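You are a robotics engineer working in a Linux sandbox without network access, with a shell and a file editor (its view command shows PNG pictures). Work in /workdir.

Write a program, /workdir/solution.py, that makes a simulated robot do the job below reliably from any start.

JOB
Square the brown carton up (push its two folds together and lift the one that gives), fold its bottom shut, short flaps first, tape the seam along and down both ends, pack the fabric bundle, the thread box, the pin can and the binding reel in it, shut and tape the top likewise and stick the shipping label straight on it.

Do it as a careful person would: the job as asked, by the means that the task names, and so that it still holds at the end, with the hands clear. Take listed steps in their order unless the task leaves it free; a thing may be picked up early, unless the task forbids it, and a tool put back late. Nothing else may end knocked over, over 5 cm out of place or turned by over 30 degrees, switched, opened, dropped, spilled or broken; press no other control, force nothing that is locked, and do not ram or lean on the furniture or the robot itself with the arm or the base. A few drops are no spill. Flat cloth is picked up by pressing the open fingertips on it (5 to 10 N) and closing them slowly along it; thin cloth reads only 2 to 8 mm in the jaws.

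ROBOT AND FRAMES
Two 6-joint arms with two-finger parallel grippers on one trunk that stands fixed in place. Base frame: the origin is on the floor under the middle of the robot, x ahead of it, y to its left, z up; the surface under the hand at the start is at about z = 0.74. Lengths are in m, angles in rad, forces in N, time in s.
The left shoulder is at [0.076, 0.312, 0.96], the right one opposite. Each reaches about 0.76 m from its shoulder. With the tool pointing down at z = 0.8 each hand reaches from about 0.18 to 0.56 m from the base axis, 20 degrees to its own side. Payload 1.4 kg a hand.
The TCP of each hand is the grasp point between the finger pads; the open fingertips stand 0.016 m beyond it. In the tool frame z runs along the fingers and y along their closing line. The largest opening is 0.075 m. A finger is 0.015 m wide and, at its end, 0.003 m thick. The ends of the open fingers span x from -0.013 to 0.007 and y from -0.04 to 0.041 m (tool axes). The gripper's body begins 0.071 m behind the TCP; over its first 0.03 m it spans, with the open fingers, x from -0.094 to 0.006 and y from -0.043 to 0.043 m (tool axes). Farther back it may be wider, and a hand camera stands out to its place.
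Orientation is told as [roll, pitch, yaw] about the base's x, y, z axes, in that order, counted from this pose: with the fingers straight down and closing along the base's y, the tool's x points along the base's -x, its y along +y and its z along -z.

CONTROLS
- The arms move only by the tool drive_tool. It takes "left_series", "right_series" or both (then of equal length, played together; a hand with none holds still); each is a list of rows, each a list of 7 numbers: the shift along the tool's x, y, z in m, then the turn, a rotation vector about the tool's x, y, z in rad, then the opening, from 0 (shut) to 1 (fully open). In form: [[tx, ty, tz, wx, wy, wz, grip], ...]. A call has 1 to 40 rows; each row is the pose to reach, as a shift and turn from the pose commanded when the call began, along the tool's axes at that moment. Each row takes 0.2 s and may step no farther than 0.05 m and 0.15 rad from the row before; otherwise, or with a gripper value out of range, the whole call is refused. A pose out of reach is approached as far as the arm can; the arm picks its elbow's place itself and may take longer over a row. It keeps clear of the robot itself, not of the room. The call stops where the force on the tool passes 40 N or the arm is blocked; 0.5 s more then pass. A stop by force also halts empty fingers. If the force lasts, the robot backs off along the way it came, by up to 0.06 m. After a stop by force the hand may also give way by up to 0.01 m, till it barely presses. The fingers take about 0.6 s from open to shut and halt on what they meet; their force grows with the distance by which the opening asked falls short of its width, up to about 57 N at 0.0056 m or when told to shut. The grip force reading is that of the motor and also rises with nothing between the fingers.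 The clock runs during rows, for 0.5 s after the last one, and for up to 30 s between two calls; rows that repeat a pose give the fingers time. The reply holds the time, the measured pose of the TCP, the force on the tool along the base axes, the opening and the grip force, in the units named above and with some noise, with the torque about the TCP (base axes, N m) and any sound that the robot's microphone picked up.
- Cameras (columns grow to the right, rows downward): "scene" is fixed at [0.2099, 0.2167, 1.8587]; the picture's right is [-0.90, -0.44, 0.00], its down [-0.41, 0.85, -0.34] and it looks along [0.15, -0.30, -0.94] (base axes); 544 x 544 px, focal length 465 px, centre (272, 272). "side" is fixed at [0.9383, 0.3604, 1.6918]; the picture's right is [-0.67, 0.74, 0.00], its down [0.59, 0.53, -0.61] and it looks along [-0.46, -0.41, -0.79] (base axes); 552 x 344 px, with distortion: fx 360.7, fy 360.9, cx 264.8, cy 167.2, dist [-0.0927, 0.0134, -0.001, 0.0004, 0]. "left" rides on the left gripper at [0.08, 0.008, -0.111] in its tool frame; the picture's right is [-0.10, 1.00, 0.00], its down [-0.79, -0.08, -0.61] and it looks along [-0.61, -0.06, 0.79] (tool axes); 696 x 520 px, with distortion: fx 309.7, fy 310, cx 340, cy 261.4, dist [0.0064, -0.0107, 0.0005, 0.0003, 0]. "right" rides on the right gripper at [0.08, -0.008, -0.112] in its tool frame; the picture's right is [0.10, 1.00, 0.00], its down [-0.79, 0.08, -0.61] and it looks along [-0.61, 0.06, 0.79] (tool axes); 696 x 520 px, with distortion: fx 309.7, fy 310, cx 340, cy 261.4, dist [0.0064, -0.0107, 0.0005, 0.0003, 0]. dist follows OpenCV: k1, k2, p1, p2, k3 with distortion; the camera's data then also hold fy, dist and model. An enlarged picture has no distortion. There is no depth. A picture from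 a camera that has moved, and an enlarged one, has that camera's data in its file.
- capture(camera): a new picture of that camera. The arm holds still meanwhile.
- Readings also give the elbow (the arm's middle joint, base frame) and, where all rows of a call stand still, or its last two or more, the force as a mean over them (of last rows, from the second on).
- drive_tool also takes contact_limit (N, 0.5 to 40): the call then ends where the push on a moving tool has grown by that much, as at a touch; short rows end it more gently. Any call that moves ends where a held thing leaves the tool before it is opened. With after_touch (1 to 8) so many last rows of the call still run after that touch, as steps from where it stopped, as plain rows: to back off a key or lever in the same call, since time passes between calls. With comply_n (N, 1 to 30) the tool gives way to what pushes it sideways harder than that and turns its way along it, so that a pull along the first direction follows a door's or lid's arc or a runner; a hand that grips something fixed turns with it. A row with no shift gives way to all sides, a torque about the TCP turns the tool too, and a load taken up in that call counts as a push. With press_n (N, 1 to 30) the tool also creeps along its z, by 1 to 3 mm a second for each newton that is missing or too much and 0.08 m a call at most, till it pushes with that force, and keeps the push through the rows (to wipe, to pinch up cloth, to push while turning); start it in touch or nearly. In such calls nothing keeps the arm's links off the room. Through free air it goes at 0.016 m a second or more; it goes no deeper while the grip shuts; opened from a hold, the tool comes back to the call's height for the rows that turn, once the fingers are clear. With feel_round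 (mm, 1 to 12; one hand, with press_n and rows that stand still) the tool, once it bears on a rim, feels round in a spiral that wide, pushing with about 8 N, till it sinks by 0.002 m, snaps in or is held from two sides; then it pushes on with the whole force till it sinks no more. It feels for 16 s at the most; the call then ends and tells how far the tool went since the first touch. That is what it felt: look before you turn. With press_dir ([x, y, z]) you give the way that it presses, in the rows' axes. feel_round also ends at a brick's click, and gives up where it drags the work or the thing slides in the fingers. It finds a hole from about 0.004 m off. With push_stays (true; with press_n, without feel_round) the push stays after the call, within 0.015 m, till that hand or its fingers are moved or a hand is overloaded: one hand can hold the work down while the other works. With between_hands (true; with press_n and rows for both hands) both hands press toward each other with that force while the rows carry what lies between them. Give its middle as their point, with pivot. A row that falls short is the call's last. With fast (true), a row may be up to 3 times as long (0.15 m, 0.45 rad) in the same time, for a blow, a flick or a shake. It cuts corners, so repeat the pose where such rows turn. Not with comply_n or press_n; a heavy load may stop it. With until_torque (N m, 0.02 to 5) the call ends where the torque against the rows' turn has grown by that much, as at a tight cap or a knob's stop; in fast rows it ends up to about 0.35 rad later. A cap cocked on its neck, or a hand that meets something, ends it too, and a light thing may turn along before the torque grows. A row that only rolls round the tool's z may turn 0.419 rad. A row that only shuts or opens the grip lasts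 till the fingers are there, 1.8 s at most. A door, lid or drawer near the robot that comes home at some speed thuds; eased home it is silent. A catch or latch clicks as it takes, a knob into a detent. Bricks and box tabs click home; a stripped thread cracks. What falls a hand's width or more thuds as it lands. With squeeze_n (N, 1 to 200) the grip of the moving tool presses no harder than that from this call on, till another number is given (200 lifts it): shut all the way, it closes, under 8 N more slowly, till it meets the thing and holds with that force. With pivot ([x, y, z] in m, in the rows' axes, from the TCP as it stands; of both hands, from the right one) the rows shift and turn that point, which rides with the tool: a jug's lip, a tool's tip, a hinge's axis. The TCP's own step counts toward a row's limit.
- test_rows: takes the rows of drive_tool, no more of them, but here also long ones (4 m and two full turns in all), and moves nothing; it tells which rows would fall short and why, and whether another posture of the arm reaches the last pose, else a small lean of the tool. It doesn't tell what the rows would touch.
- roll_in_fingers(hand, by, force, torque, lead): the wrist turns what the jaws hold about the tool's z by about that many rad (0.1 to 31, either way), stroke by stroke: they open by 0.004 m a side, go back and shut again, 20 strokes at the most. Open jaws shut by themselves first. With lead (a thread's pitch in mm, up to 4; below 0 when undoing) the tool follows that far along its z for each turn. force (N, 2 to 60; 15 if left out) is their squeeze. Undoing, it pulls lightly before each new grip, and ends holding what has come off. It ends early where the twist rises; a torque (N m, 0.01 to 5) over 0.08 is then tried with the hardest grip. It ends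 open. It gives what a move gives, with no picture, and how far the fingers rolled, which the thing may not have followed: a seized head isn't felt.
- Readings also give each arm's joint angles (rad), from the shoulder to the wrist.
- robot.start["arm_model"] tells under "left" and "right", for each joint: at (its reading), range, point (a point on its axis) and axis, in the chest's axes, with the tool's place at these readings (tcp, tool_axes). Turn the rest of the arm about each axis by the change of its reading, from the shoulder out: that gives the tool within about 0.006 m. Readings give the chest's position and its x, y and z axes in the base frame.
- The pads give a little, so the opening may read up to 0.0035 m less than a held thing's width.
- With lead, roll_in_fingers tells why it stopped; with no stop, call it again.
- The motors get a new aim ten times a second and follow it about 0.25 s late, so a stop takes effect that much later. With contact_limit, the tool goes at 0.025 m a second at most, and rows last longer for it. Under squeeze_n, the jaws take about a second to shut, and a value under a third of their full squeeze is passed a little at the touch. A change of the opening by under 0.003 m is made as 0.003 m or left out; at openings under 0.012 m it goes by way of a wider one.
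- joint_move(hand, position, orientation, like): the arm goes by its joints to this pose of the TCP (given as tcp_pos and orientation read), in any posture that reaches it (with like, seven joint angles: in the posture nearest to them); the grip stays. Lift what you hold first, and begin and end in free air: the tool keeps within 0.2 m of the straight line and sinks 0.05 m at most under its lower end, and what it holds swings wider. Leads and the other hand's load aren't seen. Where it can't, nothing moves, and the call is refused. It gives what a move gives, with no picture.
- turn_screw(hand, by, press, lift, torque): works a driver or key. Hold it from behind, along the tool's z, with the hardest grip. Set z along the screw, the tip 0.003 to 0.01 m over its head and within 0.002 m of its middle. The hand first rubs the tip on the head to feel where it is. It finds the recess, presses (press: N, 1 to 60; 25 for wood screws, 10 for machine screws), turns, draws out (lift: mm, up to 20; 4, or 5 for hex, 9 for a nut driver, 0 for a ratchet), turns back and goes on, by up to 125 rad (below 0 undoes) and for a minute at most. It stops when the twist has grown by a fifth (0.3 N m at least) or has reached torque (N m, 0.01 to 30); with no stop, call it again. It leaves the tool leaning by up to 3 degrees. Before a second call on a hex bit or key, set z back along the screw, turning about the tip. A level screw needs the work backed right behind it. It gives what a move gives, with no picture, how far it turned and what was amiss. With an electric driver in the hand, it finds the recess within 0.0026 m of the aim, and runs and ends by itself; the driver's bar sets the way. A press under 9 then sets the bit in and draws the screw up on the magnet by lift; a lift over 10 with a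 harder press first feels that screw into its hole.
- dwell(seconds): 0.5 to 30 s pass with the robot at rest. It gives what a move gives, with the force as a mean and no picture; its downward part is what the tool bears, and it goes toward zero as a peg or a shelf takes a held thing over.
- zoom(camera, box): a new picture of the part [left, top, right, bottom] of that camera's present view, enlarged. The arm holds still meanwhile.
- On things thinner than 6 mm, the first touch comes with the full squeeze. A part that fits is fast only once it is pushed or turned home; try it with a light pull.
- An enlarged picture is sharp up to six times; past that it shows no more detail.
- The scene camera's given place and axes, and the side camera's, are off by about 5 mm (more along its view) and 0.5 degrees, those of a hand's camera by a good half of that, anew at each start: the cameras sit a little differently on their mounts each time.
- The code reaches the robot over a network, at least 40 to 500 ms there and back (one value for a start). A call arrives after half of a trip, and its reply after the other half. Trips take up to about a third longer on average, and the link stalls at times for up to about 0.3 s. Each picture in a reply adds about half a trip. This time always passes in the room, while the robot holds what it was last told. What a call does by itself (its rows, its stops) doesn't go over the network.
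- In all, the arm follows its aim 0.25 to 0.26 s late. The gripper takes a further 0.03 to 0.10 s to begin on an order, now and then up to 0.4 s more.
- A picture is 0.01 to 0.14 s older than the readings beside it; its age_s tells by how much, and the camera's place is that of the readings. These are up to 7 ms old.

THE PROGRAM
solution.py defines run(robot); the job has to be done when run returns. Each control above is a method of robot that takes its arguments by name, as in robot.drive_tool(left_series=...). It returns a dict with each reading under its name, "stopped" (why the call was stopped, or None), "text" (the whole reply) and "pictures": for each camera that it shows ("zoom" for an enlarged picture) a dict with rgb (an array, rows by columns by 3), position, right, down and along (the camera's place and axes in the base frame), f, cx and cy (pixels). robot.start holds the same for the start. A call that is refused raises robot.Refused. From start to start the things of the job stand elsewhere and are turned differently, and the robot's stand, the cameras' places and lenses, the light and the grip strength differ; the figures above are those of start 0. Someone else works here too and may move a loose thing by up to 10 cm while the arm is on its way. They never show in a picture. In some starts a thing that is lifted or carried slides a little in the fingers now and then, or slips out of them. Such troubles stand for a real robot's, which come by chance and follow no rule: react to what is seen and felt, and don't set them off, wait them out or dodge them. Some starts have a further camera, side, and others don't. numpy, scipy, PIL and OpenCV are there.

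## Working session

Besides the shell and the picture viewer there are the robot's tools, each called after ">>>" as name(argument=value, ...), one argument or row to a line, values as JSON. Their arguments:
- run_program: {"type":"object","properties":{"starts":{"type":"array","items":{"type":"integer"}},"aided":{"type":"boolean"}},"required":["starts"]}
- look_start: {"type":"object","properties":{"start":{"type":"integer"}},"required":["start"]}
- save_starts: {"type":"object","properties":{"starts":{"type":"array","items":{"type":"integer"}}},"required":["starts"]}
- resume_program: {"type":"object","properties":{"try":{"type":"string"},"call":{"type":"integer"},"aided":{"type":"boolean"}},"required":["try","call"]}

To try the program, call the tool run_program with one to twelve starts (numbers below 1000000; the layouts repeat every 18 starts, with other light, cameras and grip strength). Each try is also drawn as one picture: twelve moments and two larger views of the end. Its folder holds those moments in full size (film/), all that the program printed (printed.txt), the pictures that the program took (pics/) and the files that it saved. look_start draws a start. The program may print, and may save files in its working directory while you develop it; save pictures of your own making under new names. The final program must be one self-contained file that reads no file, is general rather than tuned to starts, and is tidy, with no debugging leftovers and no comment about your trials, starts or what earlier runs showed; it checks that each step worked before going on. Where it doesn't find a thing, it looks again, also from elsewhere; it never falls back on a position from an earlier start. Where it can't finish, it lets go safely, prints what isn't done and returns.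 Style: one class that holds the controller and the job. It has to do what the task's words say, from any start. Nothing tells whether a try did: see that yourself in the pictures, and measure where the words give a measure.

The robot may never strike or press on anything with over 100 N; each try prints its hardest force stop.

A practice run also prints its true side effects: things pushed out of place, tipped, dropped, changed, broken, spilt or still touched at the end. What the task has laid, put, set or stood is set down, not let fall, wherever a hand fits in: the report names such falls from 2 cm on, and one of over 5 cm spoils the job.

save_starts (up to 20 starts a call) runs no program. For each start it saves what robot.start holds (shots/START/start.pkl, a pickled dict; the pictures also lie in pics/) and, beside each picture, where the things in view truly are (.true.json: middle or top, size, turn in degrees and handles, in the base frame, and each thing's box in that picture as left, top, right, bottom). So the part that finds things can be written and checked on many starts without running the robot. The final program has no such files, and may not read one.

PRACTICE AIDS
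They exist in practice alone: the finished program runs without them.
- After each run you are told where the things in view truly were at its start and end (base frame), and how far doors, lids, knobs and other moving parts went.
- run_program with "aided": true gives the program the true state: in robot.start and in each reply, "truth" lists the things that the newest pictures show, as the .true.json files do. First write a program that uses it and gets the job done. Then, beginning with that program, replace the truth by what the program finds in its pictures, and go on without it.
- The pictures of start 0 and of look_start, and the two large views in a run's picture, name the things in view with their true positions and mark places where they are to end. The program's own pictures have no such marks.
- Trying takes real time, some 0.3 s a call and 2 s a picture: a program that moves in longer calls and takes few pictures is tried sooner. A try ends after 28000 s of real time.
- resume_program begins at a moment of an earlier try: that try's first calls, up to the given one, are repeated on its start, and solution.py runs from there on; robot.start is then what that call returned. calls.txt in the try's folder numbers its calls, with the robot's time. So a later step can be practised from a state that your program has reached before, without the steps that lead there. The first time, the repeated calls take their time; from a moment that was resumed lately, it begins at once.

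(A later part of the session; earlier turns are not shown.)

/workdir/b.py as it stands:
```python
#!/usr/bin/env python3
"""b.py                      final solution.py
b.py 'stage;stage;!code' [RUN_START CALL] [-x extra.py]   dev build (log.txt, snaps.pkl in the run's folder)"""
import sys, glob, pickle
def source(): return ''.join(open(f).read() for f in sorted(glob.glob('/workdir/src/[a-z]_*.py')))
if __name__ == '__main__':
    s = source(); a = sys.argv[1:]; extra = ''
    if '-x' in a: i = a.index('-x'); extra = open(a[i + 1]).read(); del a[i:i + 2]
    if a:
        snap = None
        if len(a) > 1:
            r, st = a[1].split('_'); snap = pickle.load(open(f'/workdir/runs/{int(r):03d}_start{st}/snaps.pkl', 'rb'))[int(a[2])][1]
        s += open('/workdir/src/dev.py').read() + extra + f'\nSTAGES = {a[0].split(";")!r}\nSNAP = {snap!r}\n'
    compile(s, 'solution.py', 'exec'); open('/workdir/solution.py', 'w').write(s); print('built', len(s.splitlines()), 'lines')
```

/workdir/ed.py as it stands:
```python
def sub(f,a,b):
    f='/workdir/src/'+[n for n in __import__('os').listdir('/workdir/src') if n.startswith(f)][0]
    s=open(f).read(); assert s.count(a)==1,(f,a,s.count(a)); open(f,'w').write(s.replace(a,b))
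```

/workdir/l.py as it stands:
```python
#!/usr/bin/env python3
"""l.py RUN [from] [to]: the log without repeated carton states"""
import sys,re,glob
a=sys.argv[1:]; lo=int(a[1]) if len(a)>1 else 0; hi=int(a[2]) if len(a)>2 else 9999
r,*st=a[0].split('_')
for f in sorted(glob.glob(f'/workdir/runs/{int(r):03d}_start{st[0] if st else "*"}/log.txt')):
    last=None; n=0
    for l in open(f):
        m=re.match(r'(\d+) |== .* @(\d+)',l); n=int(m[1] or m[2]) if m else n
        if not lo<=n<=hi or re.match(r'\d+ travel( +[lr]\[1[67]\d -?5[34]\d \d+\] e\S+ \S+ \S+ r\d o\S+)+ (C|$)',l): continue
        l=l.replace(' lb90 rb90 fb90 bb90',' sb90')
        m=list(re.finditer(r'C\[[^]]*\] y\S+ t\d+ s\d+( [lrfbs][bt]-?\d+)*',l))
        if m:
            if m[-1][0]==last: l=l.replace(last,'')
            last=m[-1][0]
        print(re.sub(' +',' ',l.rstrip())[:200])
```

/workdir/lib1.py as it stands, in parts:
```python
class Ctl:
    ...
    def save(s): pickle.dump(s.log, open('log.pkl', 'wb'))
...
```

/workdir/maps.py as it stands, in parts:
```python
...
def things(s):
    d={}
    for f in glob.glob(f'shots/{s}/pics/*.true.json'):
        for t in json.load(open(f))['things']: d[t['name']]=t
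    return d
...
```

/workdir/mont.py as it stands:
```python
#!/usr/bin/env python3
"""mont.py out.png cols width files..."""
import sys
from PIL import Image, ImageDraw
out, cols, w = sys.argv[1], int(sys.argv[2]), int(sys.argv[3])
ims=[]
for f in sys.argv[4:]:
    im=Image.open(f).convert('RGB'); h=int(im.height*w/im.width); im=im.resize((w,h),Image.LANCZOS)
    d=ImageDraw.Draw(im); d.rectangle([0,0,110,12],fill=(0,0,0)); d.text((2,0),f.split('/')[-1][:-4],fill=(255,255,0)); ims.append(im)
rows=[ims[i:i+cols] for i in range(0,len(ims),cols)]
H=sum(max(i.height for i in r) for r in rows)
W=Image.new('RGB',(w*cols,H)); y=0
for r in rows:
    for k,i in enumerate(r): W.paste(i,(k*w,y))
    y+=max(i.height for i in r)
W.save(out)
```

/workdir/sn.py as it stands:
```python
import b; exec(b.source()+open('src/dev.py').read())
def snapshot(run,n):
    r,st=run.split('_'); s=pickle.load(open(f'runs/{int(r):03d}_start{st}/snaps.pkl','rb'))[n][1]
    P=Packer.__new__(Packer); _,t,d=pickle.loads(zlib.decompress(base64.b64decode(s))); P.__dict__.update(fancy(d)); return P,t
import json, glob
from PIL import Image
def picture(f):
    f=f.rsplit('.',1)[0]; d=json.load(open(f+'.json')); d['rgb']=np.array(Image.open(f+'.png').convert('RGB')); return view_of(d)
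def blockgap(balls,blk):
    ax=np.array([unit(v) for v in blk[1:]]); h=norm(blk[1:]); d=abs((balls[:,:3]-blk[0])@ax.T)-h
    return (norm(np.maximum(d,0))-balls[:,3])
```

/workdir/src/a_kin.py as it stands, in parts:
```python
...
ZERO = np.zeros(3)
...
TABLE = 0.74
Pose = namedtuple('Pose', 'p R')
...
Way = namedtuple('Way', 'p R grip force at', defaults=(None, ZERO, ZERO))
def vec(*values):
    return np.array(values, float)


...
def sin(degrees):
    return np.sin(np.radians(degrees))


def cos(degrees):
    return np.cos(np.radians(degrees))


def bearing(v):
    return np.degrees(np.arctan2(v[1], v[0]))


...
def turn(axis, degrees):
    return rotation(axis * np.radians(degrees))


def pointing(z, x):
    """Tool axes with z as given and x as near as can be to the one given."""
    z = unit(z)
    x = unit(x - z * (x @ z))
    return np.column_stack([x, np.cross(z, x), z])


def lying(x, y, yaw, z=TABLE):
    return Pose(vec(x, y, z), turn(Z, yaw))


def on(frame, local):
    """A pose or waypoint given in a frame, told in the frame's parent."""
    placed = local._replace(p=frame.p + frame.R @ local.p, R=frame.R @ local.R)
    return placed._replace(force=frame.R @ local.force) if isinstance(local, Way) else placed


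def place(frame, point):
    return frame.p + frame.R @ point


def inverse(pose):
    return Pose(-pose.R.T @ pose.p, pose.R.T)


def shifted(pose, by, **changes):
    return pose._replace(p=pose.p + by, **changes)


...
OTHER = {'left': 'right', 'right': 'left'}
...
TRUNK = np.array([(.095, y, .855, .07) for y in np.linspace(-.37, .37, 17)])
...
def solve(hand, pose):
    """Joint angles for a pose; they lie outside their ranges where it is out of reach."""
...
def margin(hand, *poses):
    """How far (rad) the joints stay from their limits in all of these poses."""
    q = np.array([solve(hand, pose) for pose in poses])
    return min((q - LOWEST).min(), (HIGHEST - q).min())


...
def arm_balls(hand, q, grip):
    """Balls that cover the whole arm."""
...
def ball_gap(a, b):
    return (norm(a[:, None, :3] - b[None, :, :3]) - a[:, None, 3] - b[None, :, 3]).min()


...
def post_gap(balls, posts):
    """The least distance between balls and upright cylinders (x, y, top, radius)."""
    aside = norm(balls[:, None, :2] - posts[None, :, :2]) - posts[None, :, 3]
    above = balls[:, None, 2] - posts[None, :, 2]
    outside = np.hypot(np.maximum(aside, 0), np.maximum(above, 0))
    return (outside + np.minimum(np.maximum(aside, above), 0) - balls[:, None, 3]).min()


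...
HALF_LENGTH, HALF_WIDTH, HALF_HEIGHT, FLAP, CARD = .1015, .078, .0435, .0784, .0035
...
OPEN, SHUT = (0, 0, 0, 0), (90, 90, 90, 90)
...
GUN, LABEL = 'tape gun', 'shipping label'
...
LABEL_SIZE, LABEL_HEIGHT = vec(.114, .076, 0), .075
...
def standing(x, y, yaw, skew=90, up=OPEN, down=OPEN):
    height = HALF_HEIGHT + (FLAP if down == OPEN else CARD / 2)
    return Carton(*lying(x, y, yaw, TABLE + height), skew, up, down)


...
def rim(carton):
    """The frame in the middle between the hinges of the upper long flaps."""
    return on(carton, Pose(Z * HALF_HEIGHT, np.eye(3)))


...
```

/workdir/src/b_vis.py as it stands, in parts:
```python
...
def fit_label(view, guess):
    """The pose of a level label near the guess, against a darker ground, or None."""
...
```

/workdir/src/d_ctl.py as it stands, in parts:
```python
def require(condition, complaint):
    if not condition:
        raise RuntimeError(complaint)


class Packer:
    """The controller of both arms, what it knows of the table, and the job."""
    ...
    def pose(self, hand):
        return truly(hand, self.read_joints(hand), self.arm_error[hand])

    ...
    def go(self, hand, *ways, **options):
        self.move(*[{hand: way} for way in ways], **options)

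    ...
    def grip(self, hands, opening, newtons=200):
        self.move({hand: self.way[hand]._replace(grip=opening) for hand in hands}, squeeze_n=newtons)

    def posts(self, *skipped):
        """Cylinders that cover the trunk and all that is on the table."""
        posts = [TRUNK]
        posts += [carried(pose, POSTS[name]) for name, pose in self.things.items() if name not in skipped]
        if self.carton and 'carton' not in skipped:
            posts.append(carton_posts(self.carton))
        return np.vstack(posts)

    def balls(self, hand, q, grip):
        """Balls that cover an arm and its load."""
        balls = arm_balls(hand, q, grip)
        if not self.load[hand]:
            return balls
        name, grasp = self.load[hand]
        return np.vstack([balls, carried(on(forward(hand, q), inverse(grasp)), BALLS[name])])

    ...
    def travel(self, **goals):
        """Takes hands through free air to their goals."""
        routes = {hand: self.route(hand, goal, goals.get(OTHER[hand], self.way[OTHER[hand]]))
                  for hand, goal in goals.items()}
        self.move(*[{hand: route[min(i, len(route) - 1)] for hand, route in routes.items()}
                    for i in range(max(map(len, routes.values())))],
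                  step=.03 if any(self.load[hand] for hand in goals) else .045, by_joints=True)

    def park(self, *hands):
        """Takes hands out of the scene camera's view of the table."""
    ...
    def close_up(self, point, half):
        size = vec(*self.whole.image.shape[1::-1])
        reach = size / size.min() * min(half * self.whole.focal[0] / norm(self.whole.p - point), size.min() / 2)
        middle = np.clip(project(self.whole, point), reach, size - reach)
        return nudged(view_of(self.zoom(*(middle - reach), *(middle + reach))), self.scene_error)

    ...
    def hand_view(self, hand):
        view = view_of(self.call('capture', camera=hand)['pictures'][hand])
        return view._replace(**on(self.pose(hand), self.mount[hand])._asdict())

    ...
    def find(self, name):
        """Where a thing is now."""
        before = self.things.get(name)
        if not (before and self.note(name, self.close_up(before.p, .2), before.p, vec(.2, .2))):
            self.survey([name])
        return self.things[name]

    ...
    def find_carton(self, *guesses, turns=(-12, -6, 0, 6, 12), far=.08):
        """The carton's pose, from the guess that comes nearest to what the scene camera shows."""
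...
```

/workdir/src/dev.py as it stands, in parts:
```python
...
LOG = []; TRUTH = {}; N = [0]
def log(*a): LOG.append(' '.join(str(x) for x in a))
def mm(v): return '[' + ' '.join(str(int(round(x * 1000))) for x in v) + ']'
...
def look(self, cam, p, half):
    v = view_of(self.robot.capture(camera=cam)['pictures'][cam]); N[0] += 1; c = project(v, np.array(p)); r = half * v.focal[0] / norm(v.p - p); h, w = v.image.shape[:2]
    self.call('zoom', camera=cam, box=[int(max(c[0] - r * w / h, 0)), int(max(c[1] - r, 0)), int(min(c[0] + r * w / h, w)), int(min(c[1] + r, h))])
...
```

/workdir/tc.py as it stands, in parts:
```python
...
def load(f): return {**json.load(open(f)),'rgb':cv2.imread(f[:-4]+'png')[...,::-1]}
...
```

```bash
cd /workdir && cat >> src/c_way.py <<'E'


def label_pinch(pitch=25):
    """The jaws round the label's free end."""
    return Way(vec(.012 - LABEL_SIZE[0] / 2, 0, LABEL_HEIGHT), pointing(vec(cos(pitch), 0, -sin(pitch)), -Y))
E
cat > x1.py <<'E'
def TL(self):
    t=TRUTH.get(LABEL); log('   LABEL',t and {k:v for k,v in t.items() if k not in('box','name')}, [k for k in TRUTH if 'label' in k])
def side_look(self,hand,target,az,dist=.25,el=25):
    best=None
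    for roll in range(-180,180,20):
      for e in (el,el+10,el+20):
        for a in (az,az-15,az+15,az-30,az+30):
            sight=turn(Z,a)@vec(cos(e),0,-sin(e)); C=pointing(sight,-Y)@turn(Z,roll)@turn(X,-14)
            w=on(Pose(target-sight*dist,C),inverse(self.mount[hand])); w=Way(*w,1)
            if margin(hand,w)>.1:
                B=arm_balls(hand,solve(hand,w),1); o=OTHER[hand]
                if post_gap(B,self.posts())>.03 and (B[:,2]-B[:,3]).min()>TABLE+.02 and ball_gap(B,self.balls(o,solve(o,self.way[o]),1))>.05:
                    c=abs(a-az)/2+e
                    if not best or c<best[0]: best=(c,w)
    if best: self.travel(**{hand:best[1]}); look(self,hand,target,.09)
    else: log('no look')
def e1(self):
    c=self.carton
    side_look(self,'left',place(c,Y*.105),-80); self.park()
    side_look(self,'right',place(c,-Y*.105),80); self.park()
    self.close_up(vec(.8,.05,.76),.2)
def e2(self):
    L=self.find(LABEL); w=on(L,label_pinch())._replace(grip=.45)
    self.travel(left=shifted(w,-L.R[:,0]*.045+Z*.03))
    v=self.hand_view('left'); TL(self)
    f=fit_label(v,shifted(L,Z*LABEL_HEIGHT)); log('fit',f and (mm(f.p),bearing(f.R[:,0])))
    self.go('left',shifted(w,-L.R[:,0]*.04))
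    v=self.hand_view('left')
    t=TRUTH[LABEL]; L=lying(*t['centre'][:2],t['yaw']+90); L=shifted(L,vec(-.008,-.002,0)); self.things[LABEL]=L
    self.go('left',on(L,label_pinch()),step=.01); self.hand_view('left')
def e3(self):
    L=self.things[LABEL]
    self.grip(['left'],0); self.hand_view('left'); TL(self); w=self.way['left']
    self.go('left',shifted(w,L.R@vec(.008,0,.04)),step=.005); self.hand_view('left'); TL(self)
    self.go('left',shifted(w,L.R@vec(.02,0,.12)),step=.008); self.hand_view('left'); TL(self)
    self.close_up(L.p+Z*.15,.12)
E
python3 b.py '!e1(self);!e2(self);!e3(self)' 73_1 346 -x x1.py
```

```text
built 1739 lines
```

>>> resume_program(
  try="073_start1",
  call=346,
  aided=true,
)

```text
start 1: the program ran to its end; ended at 886 s after 33 calls; force stops 1, the hardest at 42 N; side effects: none; picture: runs/074_start1/film.png
truly, at the start (base frame, m): brown carton middle [0.429, 0.179, 0.742], turned -57.0 degrees; fabric bundle middle [0.265, 0.421, 0.756], turned -73.0 degrees; brown carton inside top [0.397, 0.158, 0.821], turned -57.0 degrees; thread box middle [0.398, 0.448, 0.755], turned -110.0 degrees; pin can middle [0.427, -0.296, 0.753], turned -135.0 degrees; binding reel middle [0.397, -0.185, 0.757], turned 115.0 degrees; shipping label middle [0.538, 0.452, 0.815], turned -113.0 degrees; brown carton left wall middle [0.416, 0.199, 0.748], turned to 2.0 degrees (shut 90.0, open 0.0); brown carton left bottom flap middle [0.349, 0.156, 0.748], turned to 0.0 degrees (shut 90.0, open 0.0); brown carton front bottom flap middle [0.359, 0.134, 0.742], turned to 0.0 degrees (shut 90.0, open 0.0); brown carton back bottom flap middle [0.443, 0.003, 0.751], turned to 0.0 degrees (shut 90.0, open 0.0);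 brown carton left top flap middle [0.483, 0.242, 0.748], turned to 0.0 degrees (shut 90.0, open 0.0); brown carton right bottom flap middle [0.459, -0.015, 0.744], turned to -0.0 degrees (shut 90.0, open 0.0); brown carton front top flap middle [0.499, 0.224, 0.742], turned to 0.0 degrees (shut 90.0, open 0.0); brown carton back wall middle [0.513, 0.048, 0.751], turned to 178.0 degrees (shut 90.0, open 0.0); label feeder middle [0.561, 0.441, 0.777], turned -113.0 degrees
truly, at the end (base frame, m): brown carton middle [0.619, 0.37, 0.878], turned -59.0 degrees; fabric bundle middle [0.55, 0.353, 0.825], turned 121.0 degrees; thread box middle [0.511, 0.334, 0.802], turned 121.0 degrees; shipping label middle [0.538, 0.454, 0.815], turned -113.0 degrees; brown carton back top flap middle [0.475, 0.279, 0.886], turned to 14.7 degrees (shut 90.0, open 0.0); brown carton front top flap middle [0.582, 0.325, 0.931], turned to 38.6 degrees (shut 90.0, open 0.0); brown carton left top flap middle [0.512, 0.373, 0.903], turned to 86.2 degrees (shut 90.0, open 0.0); brown carton right top flap middle [0.573, 0.271, 0.859], turned to 85.6 degrees (shut 90.0, open 0.0); brown carton left wall middle [0.501, 0.426, 0.881], turned to 89.7 degrees (shut 90.0, open 0.0); brown carton back wall middle [0.484, 0.316, 0.813], turned to 90.3 degrees (shut 90.0, open 0.0); red tape gun middle [0.526, -0.394, 0.769], turned 49.0 degrees; brown carton right wall middle [0.601, 0.26, 0.809], turned to 89.7 degrees (shut 90.0, open 0.0); label feeder middle [0.562, 0.444, 0.777], turned -113.0 degrees
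truly, parts that move: brown carton left wall turns from 90 (shut) to 0 (open) degrees: 2 at the start, 2 to 89.7 on the way, 89.7 at the end; brown carton left bottom flap turns from 90 (shut) to 0 (open) degrees: 0 at the start, 0 to 89.7 on the way, 89.7 at the end; brown carton front bottom flap turns from 90 (shut) to 0 (open) degrees: 0 at the start, 0 to 89.9 on the way, 89.9 at the end; brown carton back bottom flap turns from 90 (shut) to 0 (open) degrees: 0 at the start, 0 to 89.9 on the way, 89.9 at the end; brown carton left top flap turns from 90 (shut) to 0 (open) degrees: 0 at the start, -1.5 to 123.6 on the way, 86.2 at the end; brown carton right bottom flap turns from 90 (shut) to 0 (open) degrees: -0 at the start, -0 to 89.7 on the way, 89.7 at the end; brown carton front top flap turns from 90 (shut) to 0 (open) degrees: 0 at the start, -15.4 to 79.7 on the way, 38.6 at the end; brown carton back wall turns from 90 (shut) to 0 (open) degrees: 178 at the start, 90.3 to 178 on the way, 90.3 at the end
FAILED RuntimeError('a move was stopped: stopped in row 4 (right hand): the force on the tool passed its limit at 42 N (the readings are from after the stop); the commanded pose is now the measured one')
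```

```bash
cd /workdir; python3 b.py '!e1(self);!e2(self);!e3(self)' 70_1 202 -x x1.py
```

```text
built 1739 lines
```

>>> resume_program(
  try="070_start1",
  call=202,
  aided=true,
)

```text
start 1: the program ran to its end; ended at 490 s after 24 calls; force stops 0; side effects: wr label is still touched; picture: runs/075_start1/film.png
truly, at the start (base frame, m): brown carton middle [0.429, 0.179, 0.742], turned -57.0 degrees; fabric bundle middle [0.265, 0.421, 0.756], turned -73.0 degrees; brown carton inside top [0.397, 0.158, 0.821], turned -57.0 degrees; thread box middle [0.398, 0.448, 0.755], turned -110.0 degrees; pin can middle [0.427, -0.296, 0.753], turned -135.0 degrees; binding reel middle [0.397, -0.185, 0.757], turned 115.0 degrees; shipping label middle [0.538, 0.452, 0.815], turned -113.0 degrees; brown carton left wall middle [0.416, 0.199, 0.748], turned to 2.0 degrees (shut 90.0, open 0.0); brown carton left bottom flap middle [0.349, 0.156, 0.748], turned to 0.0 degrees (shut 90.0, open 0.0); brown carton front bottom flap middle [0.359, 0.134, 0.742], turned to 0.0 degrees (shut 90.0, open 0.0); brown carton back bottom flap middle [0.443, 0.003, 0.751], turned to 0.0 degrees (shut 90.0, open 0.0); brown carton left top flap middle [0.483, 0.242, 0.748], turned to 0.0 degrees (shut 90.0, open 0.0); brown carton right bottom flap middle [0.459, -0.015, 0.744], turned to -0.0 degrees (shut 90.0, open 0.0); brown carton front top flap middle [0.499, 0.224, 0.742], turned to 0.0 degrees (shut 90.0, open 0.0); brown carton back wall middle [0.513, 0.048, 0.751], turned to 178.0 degrees (shut 90.0, open 0.0); label feeder middle [0.561, 0.441, 0.777], turned -113.0 degrees
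truly, at the end (base frame, m): brown carton middle [0.378, -0.028, 0.862], turned -88.0 degrees; fabric bundle middle [0.265, 0.421, 0.756], turned -73.0 degrees; brown carton inside top [0.458, -0.025, 0.9], turned -88.0 degrees; thread box middle [0.398, 0.448, 0.755], turned -110.0 degrees; pin can middle [0.427, -0.296, 0.753], turned -135.0 degrees; binding reel middle [0.4, -0.382, 0.757], turned 115.0 degrees; shipping label middle [0.545, 0.448, 0.903], turned -113.0 degrees; label feeder middle [0.562, 0.441, 0.777], turned -113.0 degrees; leaflet middle [0.831, 0.272, 0.873], turned -89.0 degrees; brown carton left wall middle [0.454, 0.077, 0.862], turned to 88.7 degrees (shut 90.0, open 0.0); brown carton left top flap middle [0.454, 0.078, 0.783], turned to -1.2 degrees (shut 90.0, open 0.0); brown carton left bottom flap middle [0.455, 0.037, 0.902], turned to 90.0 degrees (shut 90.0, open 0.0)
truly, parts that move: brown carton left wall turns from 90 (shut) to 0 (open) degrees: 2 at the start, 2 to 88.7 on the way, 88.7 at the end; brown carton left bottom flap turns from 90 (shut) to 0 (open) degrees: 0 at the start, 0 to 90 on the way, 90 at the end; brown carton front bottom flap turns from 90 (shut) to 0 (open) degrees: 0 at the start, 0 to 90.3 on the way, 90.2 at the end; brown carton back bottom flap turns from 90 (shut) to 0 (open) degrees: 0 at the start, 0 to 90.3 on the way, 90.3 at the end; brown carton left top flap turns from 90 (shut) to 0 (open) degrees: 0 at the start, -1.2 to 0 on the way, -1.2 at the end; brown carton right bottom flap turns from 90 (shut) to 0 (open) degrees: -0 at the start, -0 to 90 on the way, 90 at the end; brown carton front top flap turns from 90 (shut) to 0 (open) degrees: 0 at the start, 0 to 0.5 on the way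, 0.5 at the end; brown carton back wall turns from 90 (shut) to 0 (open) degrees: 178 at the start, 91.3 to 178 on the way, 91.3 at the end
```

```bash
cd /workdir && ./l.py 75 | cut -c1-200; cd runs/075_start1/pics; ls -t *.png | sort | tail -14 | tr '\n' ' '; python3 ../../../mont.py /workdir/v/a.png 4 400 $(ls *.png | sort | tail -13 | grep -v scene | tail -12)
```

```text
== !e1(self) @203
204 travel l[444 169 922] e[1 1 -2] r0 o74.8 C[458 -27 862] y2 t90 s89 sb90
208 travel r[428 -210 914] e[-1 0 -2] r1 o74.8
== !e2(self) @212
213 SEEN shipping label [528 455] y-23 true [538 452 815] y-113.0 t0
214 travel l[442 489 843] e[-2 0 -2] r1 o33.8
 LABEL {'centre': [0.538, 0.452, 0.815], 'size': [0.076, 0.114, 0.0], 'yaw': -113.0, 'tilt': 0, 'foot_top_z': [0.814, 0.816]} ['shipping label', 'label feeder']
fit ('[533 452 815]', np.float64(-22.855323746420762))
216 e2 l[448 486 815] e[-1 -1 0] r0 o33.8
218 e2 l[488 469 815] e[0 1 0] r0 o33.8
== !e3(self) @219
220 grip l[492 468 828] e[3 0 13] r3 o0.3
 LABEL {'centre': [0.539, 0.451, 0.822], 'size': [0.076, 0.114, 0.0], 'yaw': -113.0, 'tilt': 0, 'foot_top_z': [0.815, 0.83]} ['shipping label', 'label feeder']
222 e3 l[496 465 854] e[0 0 -1] r0 o0.3
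 LABEL {'centre': [0.541, 0.449, 0.835], 'size': [0.076, 0.114, 0.0], 'yaw': -113.0, 'tilt': 21, 'foot_top_z': [0.815, 0.856]} ['shipping label', 'label feeder']
224 e3 l[508 460 933] e[1 0 -2] r0 o0.3
 LABEL {'centre': [0.545, 0.448, 0.903], 'size': [0.076, 0.114, 0.0], 'yaw': -113.0, 'tilt': 39, 'foot_top_z': [0.869, 0.937]} ['shipping label', 'label feeder']
== end @226
253_scene.png 255_left.png 256_zoom.png 259_right.png 260_zoom.png 262_zoom.png 263_zoom.png 266_left.png 268_left.png 270_left.png 272_left.png 274_left.png 276_left.png 277_zoom.png 
```

View /workdir/v/a.png

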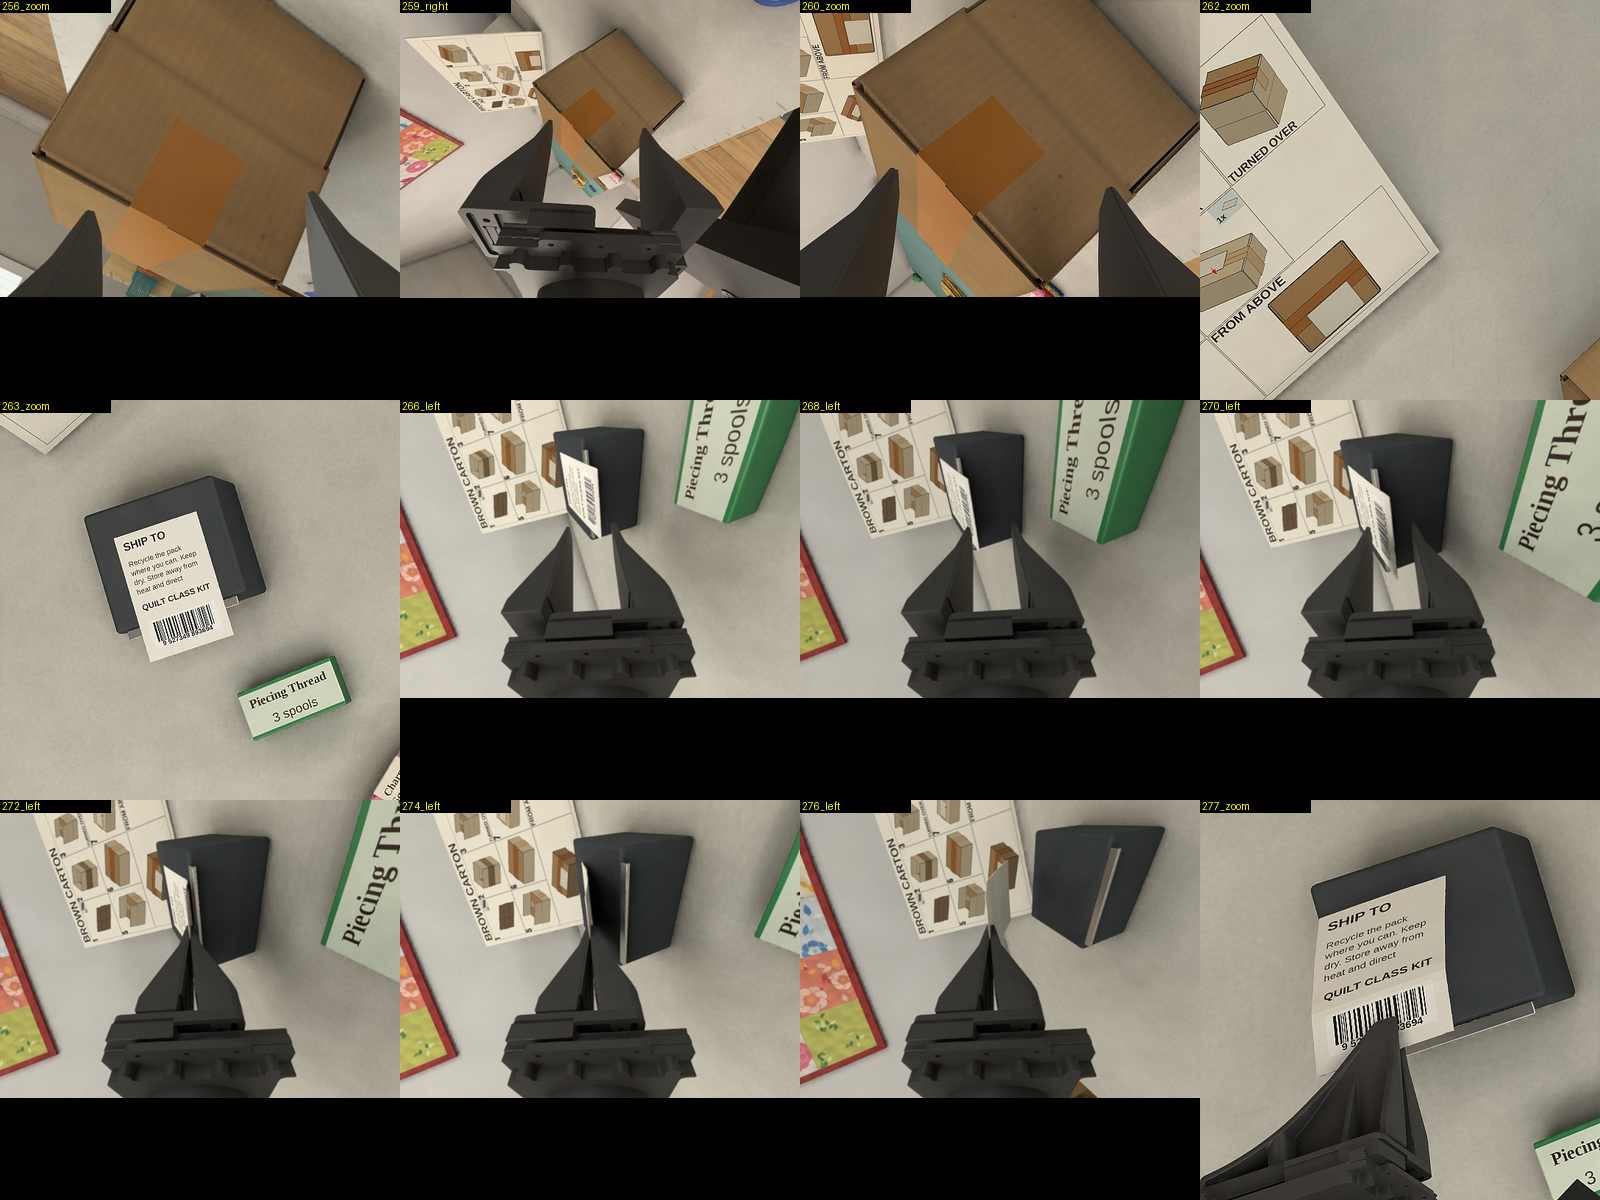

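```bash
cd /workdir && tail -9 runs/075_start1/calls.txt | cut -c1-300; grep -h " grip " runs/06[2-6]_start1/log.txt runs/07*/log.txt | awk '{$1=$1};1' | cut -c1-75 | awk '{ if ($0 ~ /r[2-9] o/) print }' | head -20; python3 - <<'E'
from PIL import Image
im=Image.open('runs/075_start1/pics/262_zoom.png'); print(im.size); w=im.size[0]
im.crop((0,int(w*.42),int(w*.55),w)).resize((660,696),Image.LANCZOS).save('v/a.png')
E
```

```text
218 481.7 s drive_tool
219 481.9 s capture
220 483.4 s drive_tool
221 483.6 s capture
222 486.1 s drive_tool
223 486.2 s capture
224 489.2 s drive_tool
225 489.3 s capture
226 489.5 s zoom
213 grip l[335 -47 920] e[5 -8 23] r5 o2.7 C[416 -31 822] y3 t179 s89 lb90 
239 grip l[430 32 769] e[4 -7 8] r2 o54.4 C[456 -13 785] y1 t90 s89 lb90 rb
269 grip r[438 -48 776] e[5 10 8] r3 o63.4 C[456 -11 785] y0 t90 s89 lb90 r
214 grip l[334 13 921] e[7 -7 24] r5 o2.7 C[416 -35 824] y3 t178 s89 lb90 r
228 grip l[501 43 779] e[5 -6 5] r2 o60.9 C[466 -1 785] y3 t90 s89 lb90 rb9
240 grip l[445 38 780] e[8 -9 10] r3 o54.1 C[466 -2 785] y3 t90 s89 lb90 rb
220 grip l[492 468 828] e[3 0 13] r3 o0.3 C[458 -27 862] y2 t90 s89 lb90 rb
(544, 544)
```

View /workdir/v/a.png

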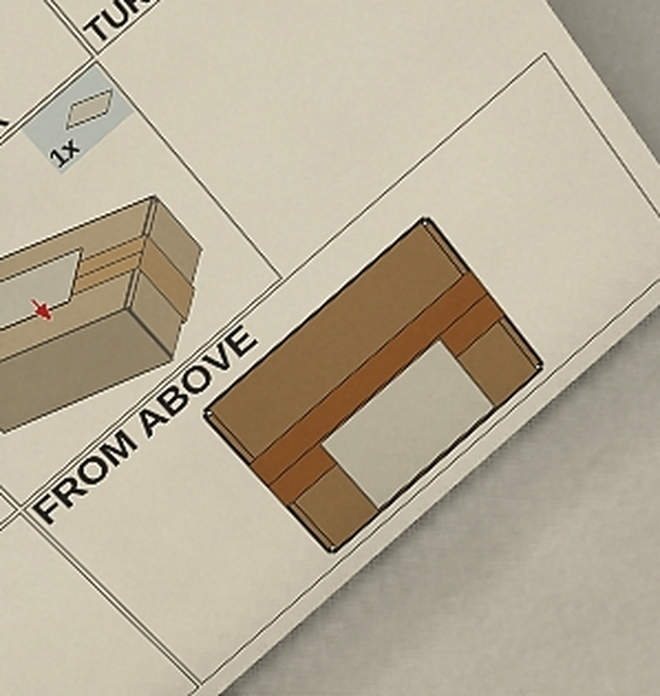

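```bash
cd /workdir && python3 - <<'E'
from ed import sub
sub('c','''def label_pinch(pitch=25):
    """The jaws round the label's free end."""
    return Way(vec(.012 - LABEL_SIZE[0] / 2, 0, LABEL_HEIGHT), pointing(vec(cos(pitch), 0, -sin(pitch)), -Y))
''','''def label_pinch(label, back=0, up=0):
    """The jaws round the label's free end."""
    return on(label, Way(vec(.012 - 1.5 * LABEL_THIRD - back, 0, up), pointing(vec(cos(25), 0, -sin(25)), -Y)))


def laying(spot, grasp, slope, height=0):
    """The label with its far edge in place, sloping up from there to the third that is held."""
    bend = LABEL_THIRD * vec(1.5 - 2 * cos(slope), 0, 2 * sin(slope)) + Z * height
    return on(on(spot, Pose(bend, turn(Y, 20))), shifted(grasp, X * LABEL_THIRD / 2))


def stamp(spot, x, z, down=0):
    """The open right hand across the label."""
    return on(spot, Way(vec(x, 0, z), pointing(vec(-.6, .15, -1), -X), .6, -Z * down))
''')
sub('a',"LABEL_SIZE, LABEL_HEIGHT = vec(.114, .076, 0), .075","LABEL_THIRD, LABEL_WIDTH, LABEL_HEIGHT, LABEL_DROOP = .038, .076, .075, (0, 14, 20)")
sub('a',"BALLS[LABEL] = np.array([(x, y, LABEL_HEIGHT, .01) for x in (-.04, 0, .05) for y in (-.03, .03)])",
 "BALLS[LABEL] = np.array([(x, y, z, .01) for x, z in ((-.04, 0), (0, -.005), (.05, -.02)) for y in (-.03, .03)])")
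sub('a','''def carton_posts(carton):''','''def label_blocks(droop):
    """The label's thirds as blocks, each sloping down by its angle."""
    halves = np.array([turn(Y, angle) @ X * LABEL_THIRD / 2 for angle in droop])
    middles = 2 * halves.cumsum(0) - halves - X * 1.5 * LABEL_THIRD
    return [(middle, half, Y * LABEL_WIDTH / 2, ZERO) for middle, half in zip(middles, halves)]


def carton_posts(carton):''')
sub('b','''def fit_label(view, guess):
    """The pose of a level label near the guess, against a darker ground, or None."""''','''def fit_label(view, guess, droop=ZERO):
    """The label's pose in the plane of the guess, against a darker ground, or None."""''')
sub('b',"[np.vstack([ZERO, np.diag(LABEL_SIZE / 2)])])","label_blocks(droop))")
E
cat >> src/e_job.py <<'E'

    def take_label(self):
        """Pinches the end that stands out from the feeder and peels the label off."""
        label = shifted(self.find(LABEL), Z * LABEL_HEIGHT)
        self.travel(left=label_pinch(label, .045, .035)._replace(grip=.4))
        label = fit_label(self.hand_view('left'), label)
        require(label, 'the label is not where it was seen')
        self.go('left', label_pinch(label, .035), label_pinch(label), step=.01)
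        self.grip(['left'], 0)
        self.go('left', label_pinch(label, -.008, .04), label_pinch(label, -.01, .11), step=.008)
        jaws = label_pinch(lying(0, 0, 0, 0))
        self.load['left'] = LABEL, jaws._replace(R=pointing(X, -Y))

    def lay_label(self):
        """Lays the label along the near flap, and lets go of it once its far end is pressed on."""
        spot = on(rim(self.carton), lying(-.037, 0, -90, CARD))
        grasp = self.load['left'][1]
        self.travel(left=laying(spot, grasp, 37, .02))
        view = self.close_up(spot.p, .15)
        label = fit_label(view, on(self.pose('left'), inverse(grasp)), LABEL_DROOP)
        require(label, 'the label is not in the jaws')
        grasp = on(inverse(label), Way(*self.pose('left')))
        self.go('left', *[laying(spot, grasp, *step) for step in ((37, .01), (37, 0), (18, 0), (0, 0))], step=.005)
        self.load['left'] = None
        self.travel(right=stamp(spot, LABEL_THIRD, .03))
        self.press_label(spot, LABEL_THIRD)
        self.go('right', stamp(spot, .005, .012), stamp(spot, .005, 0), stamp(spot, .005, 0, 8), step=.008)
        self.go('left', shifted(self.way['left'], Z * .004, grip=.15))
        self.go('left', shifted(self.way['left'], spot.R @ vec(-.035, 0, .002)), step=.005)
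        self.go('left', shifted(self.way['left'], Z * .04))
        self.go('right', stamp(spot, .005, 0), stamp(spot, .005, .012))
        self.park('left')
        self.press_label(spot, -.028, -.048, -.01, .025, .048)
        self.go('right', stamp(spot, .048, .04))

    def press_label(self, spot, *places):
        self.go('right', *[stamp(spot, x, *step) for x in places
                           for step in ((.012, 0), (0, 0), (0, 9), (0, 9), (0, 0), (.012, 0))], step=.012)
E
cat > x2.py <<'E'
_ac=after_call
def TL(self):
    t=TRUTH.get(LABEL); LOG[-1]+=f" LAB{mm(t['centre'])} y{t['yaw']} t{t['tilt']} z{mm(t['foot_top_z'])}"
_fl=fit_label
def fit_label(v,g,*a):
    r=_fl(v,g,*a); log(N[0],'  labelfit',r and (mm(r.p),mm(on(inverse(g),r).p),round(bearing(on(inverse(g),r).R[:,0]),1))); return r
_go=Packer.go
def go(self,*a,**k):
    _go(self,*a,**k); self.close_up(place(rim(self.carton),vec(-.03,.02,0)),.13); TL(self)
Packer.go=go
def e4(self):
    jaws = label_pinch(lying(0, 0, 0, 0)); self.load['left'] = LABEL, jaws._replace(R=pointing(X, -Y))
    self.lay_label(); self.find_carton(self.carton); TL(self)
    fit_label(self.close_up(self.carton.p,.15),on(rim(self.carton), lying(-.037, 0, -90, CARD)))
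E
export OMP_NUM_THREADS=1; python3 - <<'E'
exec(open('sn.py').read())
jaws = label_pinch(lying(0, 0, 0, 0)); g=jaws._replace(R=pointing(X, -Y))
for down,y,yaw in ((OPEN,-.025,2),(SHUT,-.02,0),(SHUT,-.07,0),(SHUT,-.02,20),(SHUT,-.07,20),(SHUT,-.02,35),(SHUT,-.02,51)):
  for sx in (-.037,.037):
    c=standing(.455,y,yaw,90,SHUT,down); spot=on(rim(c), lying(sx, 0, -90, CARD))
    L=[laying(spot,g,37,.02),laying(spot,g,0),shifted(laying(spot,g,0),spot.R@vec(-.035,0,.005))]; Rr=[stamp(spot,x,0) for x in (.048,.005,-.048)]
    B=lambda h,w:arm_balls(h,solve(h,w),.6 if h=='right' else .1)
    print(down[0],y,yaw,sx,'mL %.2f mR %.2f'%(margin('left',*L),margin('right',*Rr)),'arms %.3f'%ball_gap(B('left',L[1]),B('right',Rr[1])),'trunk %.3f'%min(post_gap(B('left',w),TRUNK) for w in L), solve('right',Rr[1]).round(1))
E
python3 b.py '!e4(self)' 75_1 226 -x x2.py
```

```text
0 -0.025 2 -0.037 mL 0.38 mR -0.03 arms 0.050 trunk 0.174 [0.4 0.4 1.8 0.6 1.1 2. ]
0 -0.025 2 0.037 mL 0.36 mR 0.05 arms 0.050 trunk 0.158 [0.3 0.6 1.4 0.8 1.1 1.9]
90 -0.02 0 -0.037 mL 0.35 mR -0.08 arms 0.050 trunk 0.149 [0.4 0.5 2.  0.3 1.1 2. ]
90 -0.02 0 0.037 mL 0.34 mR 0.00 arms 0.050 trunk 0.140 [0.3 0.7 1.6 0.5 1.1 1.9]
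90 -0.07 0 -0.037 mL 0.42 mR 0.04 arms 0.050 trunk 0.148 [0.3 0.5 2.1 0.3 1.1 1.9]
90 -0.07 0 0.037 mL 0.39 mR 0.11 arms 0.050 trunk 0.137 [0.2 0.7 1.7 0.5 1.1 1.8]
90 -0.02 20 -0.037 mL 0.65 mR 0.36 arms 0.050 trunk 0.089 [0.3 0.7 1.7 0.7 1.  1.5]
90 -0.02 20 0.037 mL 0.56 mR 0.38 arms 0.050 trunk 0.156 [0.3 0.9 1.2 0.9 1.  1.6]
90 -0.07 20 -0.037 mL 0.64 mR 0.49 arms 0.050 trunk 0.090 [0.2 0.6 1.7 0.7 1.  1.4]
90 -0.07 20 0.037 mL 0.67 mR 0.49 arms 0.050 trunk 0.156 [0.2 0.9 1.3 0.9 1.  1.4]
90 -0.02 35 -0.037 mL 0.34 mR 0.44 arms 0.050 trunk 0.061 [0.3 0.8 1.4 1.  1.  1.2]
90 -0.02 35 0.037 mL 0.55 mR -0.10 arms 0.050 trunk 0.117 [0.4 1.2 0.6 1.3 1.  1.3]
90 -0.02 51 -0.037 mL 0.19 mR -0.18 arms 0.050 trunk 0.046 [0.3 1.1 0.9 1.4 1.1 0.9]
90 -0.02 51 0.037 mL 0.25 mR -0.13 arms 0.031 trunk 0.070 [0.4 1.4 0.2 1.6 1.  1. ]
built 1773 lines
```

>>> resume_program(
  try="075_start1",
  call=226,
  aided=true,
)

```text
start 1: the program ran to its end; ended at 549 s after 28 calls; force stops 0; side effects: none; picture: runs/076_start1/film.png
truly, at the start (base frame, m): brown carton middle [0.429, 0.179, 0.742], turned -57.0 degrees; fabric bundle middle [0.265, 0.421, 0.756], turned -73.0 degrees; brown carton inside top [0.397, 0.158, 0.821], turned -57.0 degrees; thread box middle [0.398, 0.448, 0.755], turned -110.0 degrees; pin can middle [0.427, -0.296, 0.753], turned -135.0 degrees; binding reel middle [0.397, -0.185, 0.757], turned 115.0 degrees; shipping label middle [0.538, 0.452, 0.815], turned -113.0 degrees; brown carton left wall middle [0.416, 0.199, 0.748], turned to 2.0 degrees (shut 90.0, open 0.0); brown carton left bottom flap middle [0.349, 0.156, 0.748], turned to 0.0 degrees (shut 90.0, open 0.0); brown carton front bottom flap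 middle [0.359, 0.134, 0.742], turned to 0.0 degrees (shut 90.0, open 0.0); brown carton back bottom flap middle [0.443, 0.003, 0.751], turned to 0.0 degrees (shut 90.0, open 0.0); brown carton left top flap middle [0.483, 0.242, 0.748], turned to 0.0 degrees (shut 90.0, open 0.0); brown carton right bottom flap middle [0.459, -0.015, 0.744], turned to -0.0 degrees (shut 90.0, open 0.0); brown carton front top flap middle [0.499, 0.224, 0.742], turned to 0.0 degrees (shut 90.0, open 0.0); brown carton back wall middle [0.513, 0.048, 0.751], turned to 178.0 degrees (shut 90.0, open 0.0); label feeder middle [0.561, 0.441, 0.777], turned -113.0 degrees
truly, at the end (base frame, m): brown carton middle [0.38, -0.022, 0.862], turned -89.0 degrees; fabric bundle middle [0.265, 0.421, 0.756], turned -73.0 degrees; brown carton inside top [0.459, -0.02, 0.9], turned -89.0 degrees; thread box middle [0.398, 0.448, 0.755], turned -110.0 degrees; pin can middle [0.427, -0.296, 0.753], turned -135.0 degrees; binding reel middle [0.4, -0.382, 0.757], turned 115.0 degrees; shipping label middle [0.421, -0.033, 0.908], turned -178.0 degrees
truly, parts that move: brown carton left wall turns from 90 (shut) to 0 (open) degrees: 2 at the start, 2 to 88.7 on the way, 88.6 at the end; brown carton left bottom flap turns from 90 (shut) to 0 (open) degrees: 0 at the start, 0 to 90 on the way, 89.9 at the end; brown carton front bottom flap turns from 90 (shut) to 0 (open) degrees: 0 at the start, 0 to 90.2 on the way, 90.2 at the end; brown carton back bottom flap turns from 90 (shut) to 0 (open) degrees: 0 at the start, 0 to 90.3 on the way, 90.2 at the end; brown carton left top flap turns from 90 (shut) to 0 (open) degrees: 0 at the start, -1.2 to 0 on the way, -1.2 at the end; brown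 carton right bottom flap turns from 90 (shut) to 0 (open) degrees: -0 at the start, -0 to 90 on the way, 89.9 at the end; brown carton front top flap turns from 90 (shut) to 0 (open) degrees: 0 at the start, -0.1 to 0.5 on the way, -0.1 at the end; brown carton back wall turns from 90 (shut) to 0 (open) degrees: 178 at the start, 91.3 to 178 on the way, 91.4 at the end
```

```bash
cd /workdir && ./l.py 76 | cut -c1-200; cd runs/076_start1/pics; python3 ../../../mont.py /workdir/v/a.png 4 330 $(ls *zoom.png | sort | sed -n '1p;3,7p;10p;$p')
```

```text
== !e4(self) @227
228 travel l[418 3 983] e[1 0 -1] r0 o0.3 C[458 -27 862] y2 t90 s89 sb90
229 labelfit ('[426 -27 972]', '[-13 6 0]', np.float64(0.8))
230 lay_label l[410 5 918] e[-1 -2 4] r1 o0.3 C[458 -26 862] y2 t90 s89 sb90 LAB[420 -39 914] y-178.0 t1 z[908 921]
232 travel r[421 -59 940] e[0 3 1] r0 o44.9
233 press_label r[419 -60 920] e[-2 3 -1] r1 o44.9 LAB[420 -38 914] y-178.0 t0 z[908 921]
235 lay_label r[419 -29 910] e[0 1 1] r1 o44.5 LAB[420 -38 914] y-178.0 t0 z[908 921]
237 lay_label l[410 5 920] e[-1 -1 3] r1 o11.2 C[458 -25 862] y2 t90 s89 sb90 LAB[420 -38 912] y-178.0 t0 z[908 917]
239 lay_label l[408 40 919] e[-2 -2 0] r1 o11.2 LAB[420 -37 908] y-178.0 t0 z[908 908]
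241 lay_label l[409 40 958] e[-1 -1 -2] r1 o11.2 LAB[420 -37 908] y-178.0 t0 z[908 908]
243 lay_label r[415 -29 916] e[-4 1 -5] r1 o44.9 LAB[420 -37 908] y-178.0 t0 z[908 908]
246 press_label r[418 -5 918] e[-3 68 -3] r1 o44.9 C[459 -23 862] y2 t90 s89 sb90
247 press_label r[420 -73 911] e[-1 0 -10] r0 o44.7 C[460 -22 862] y1 t90 s89 sb90
248 press_label r[421 -72 921] e[0 0 0] r1 o44.9 LAB[421 -33 908] y-178.0 t0 z[908 908]
250 lay_label r[421 -72 948] e[0 0 0] r1 o44.9 LAB[421 -33 908] y-178.0 t0 z[908 908]
253 SEEN C[456 -18 862] y2.1 s90.0 up(90, 90, 90, 90) fit 0.78 true 0s LAB[421 -33 908] y-178.0 t0 z[908 908]
254 labelfit ('[419 -30 909]', '[10 -1 0]', np.float64(0.3))
== end @254
```

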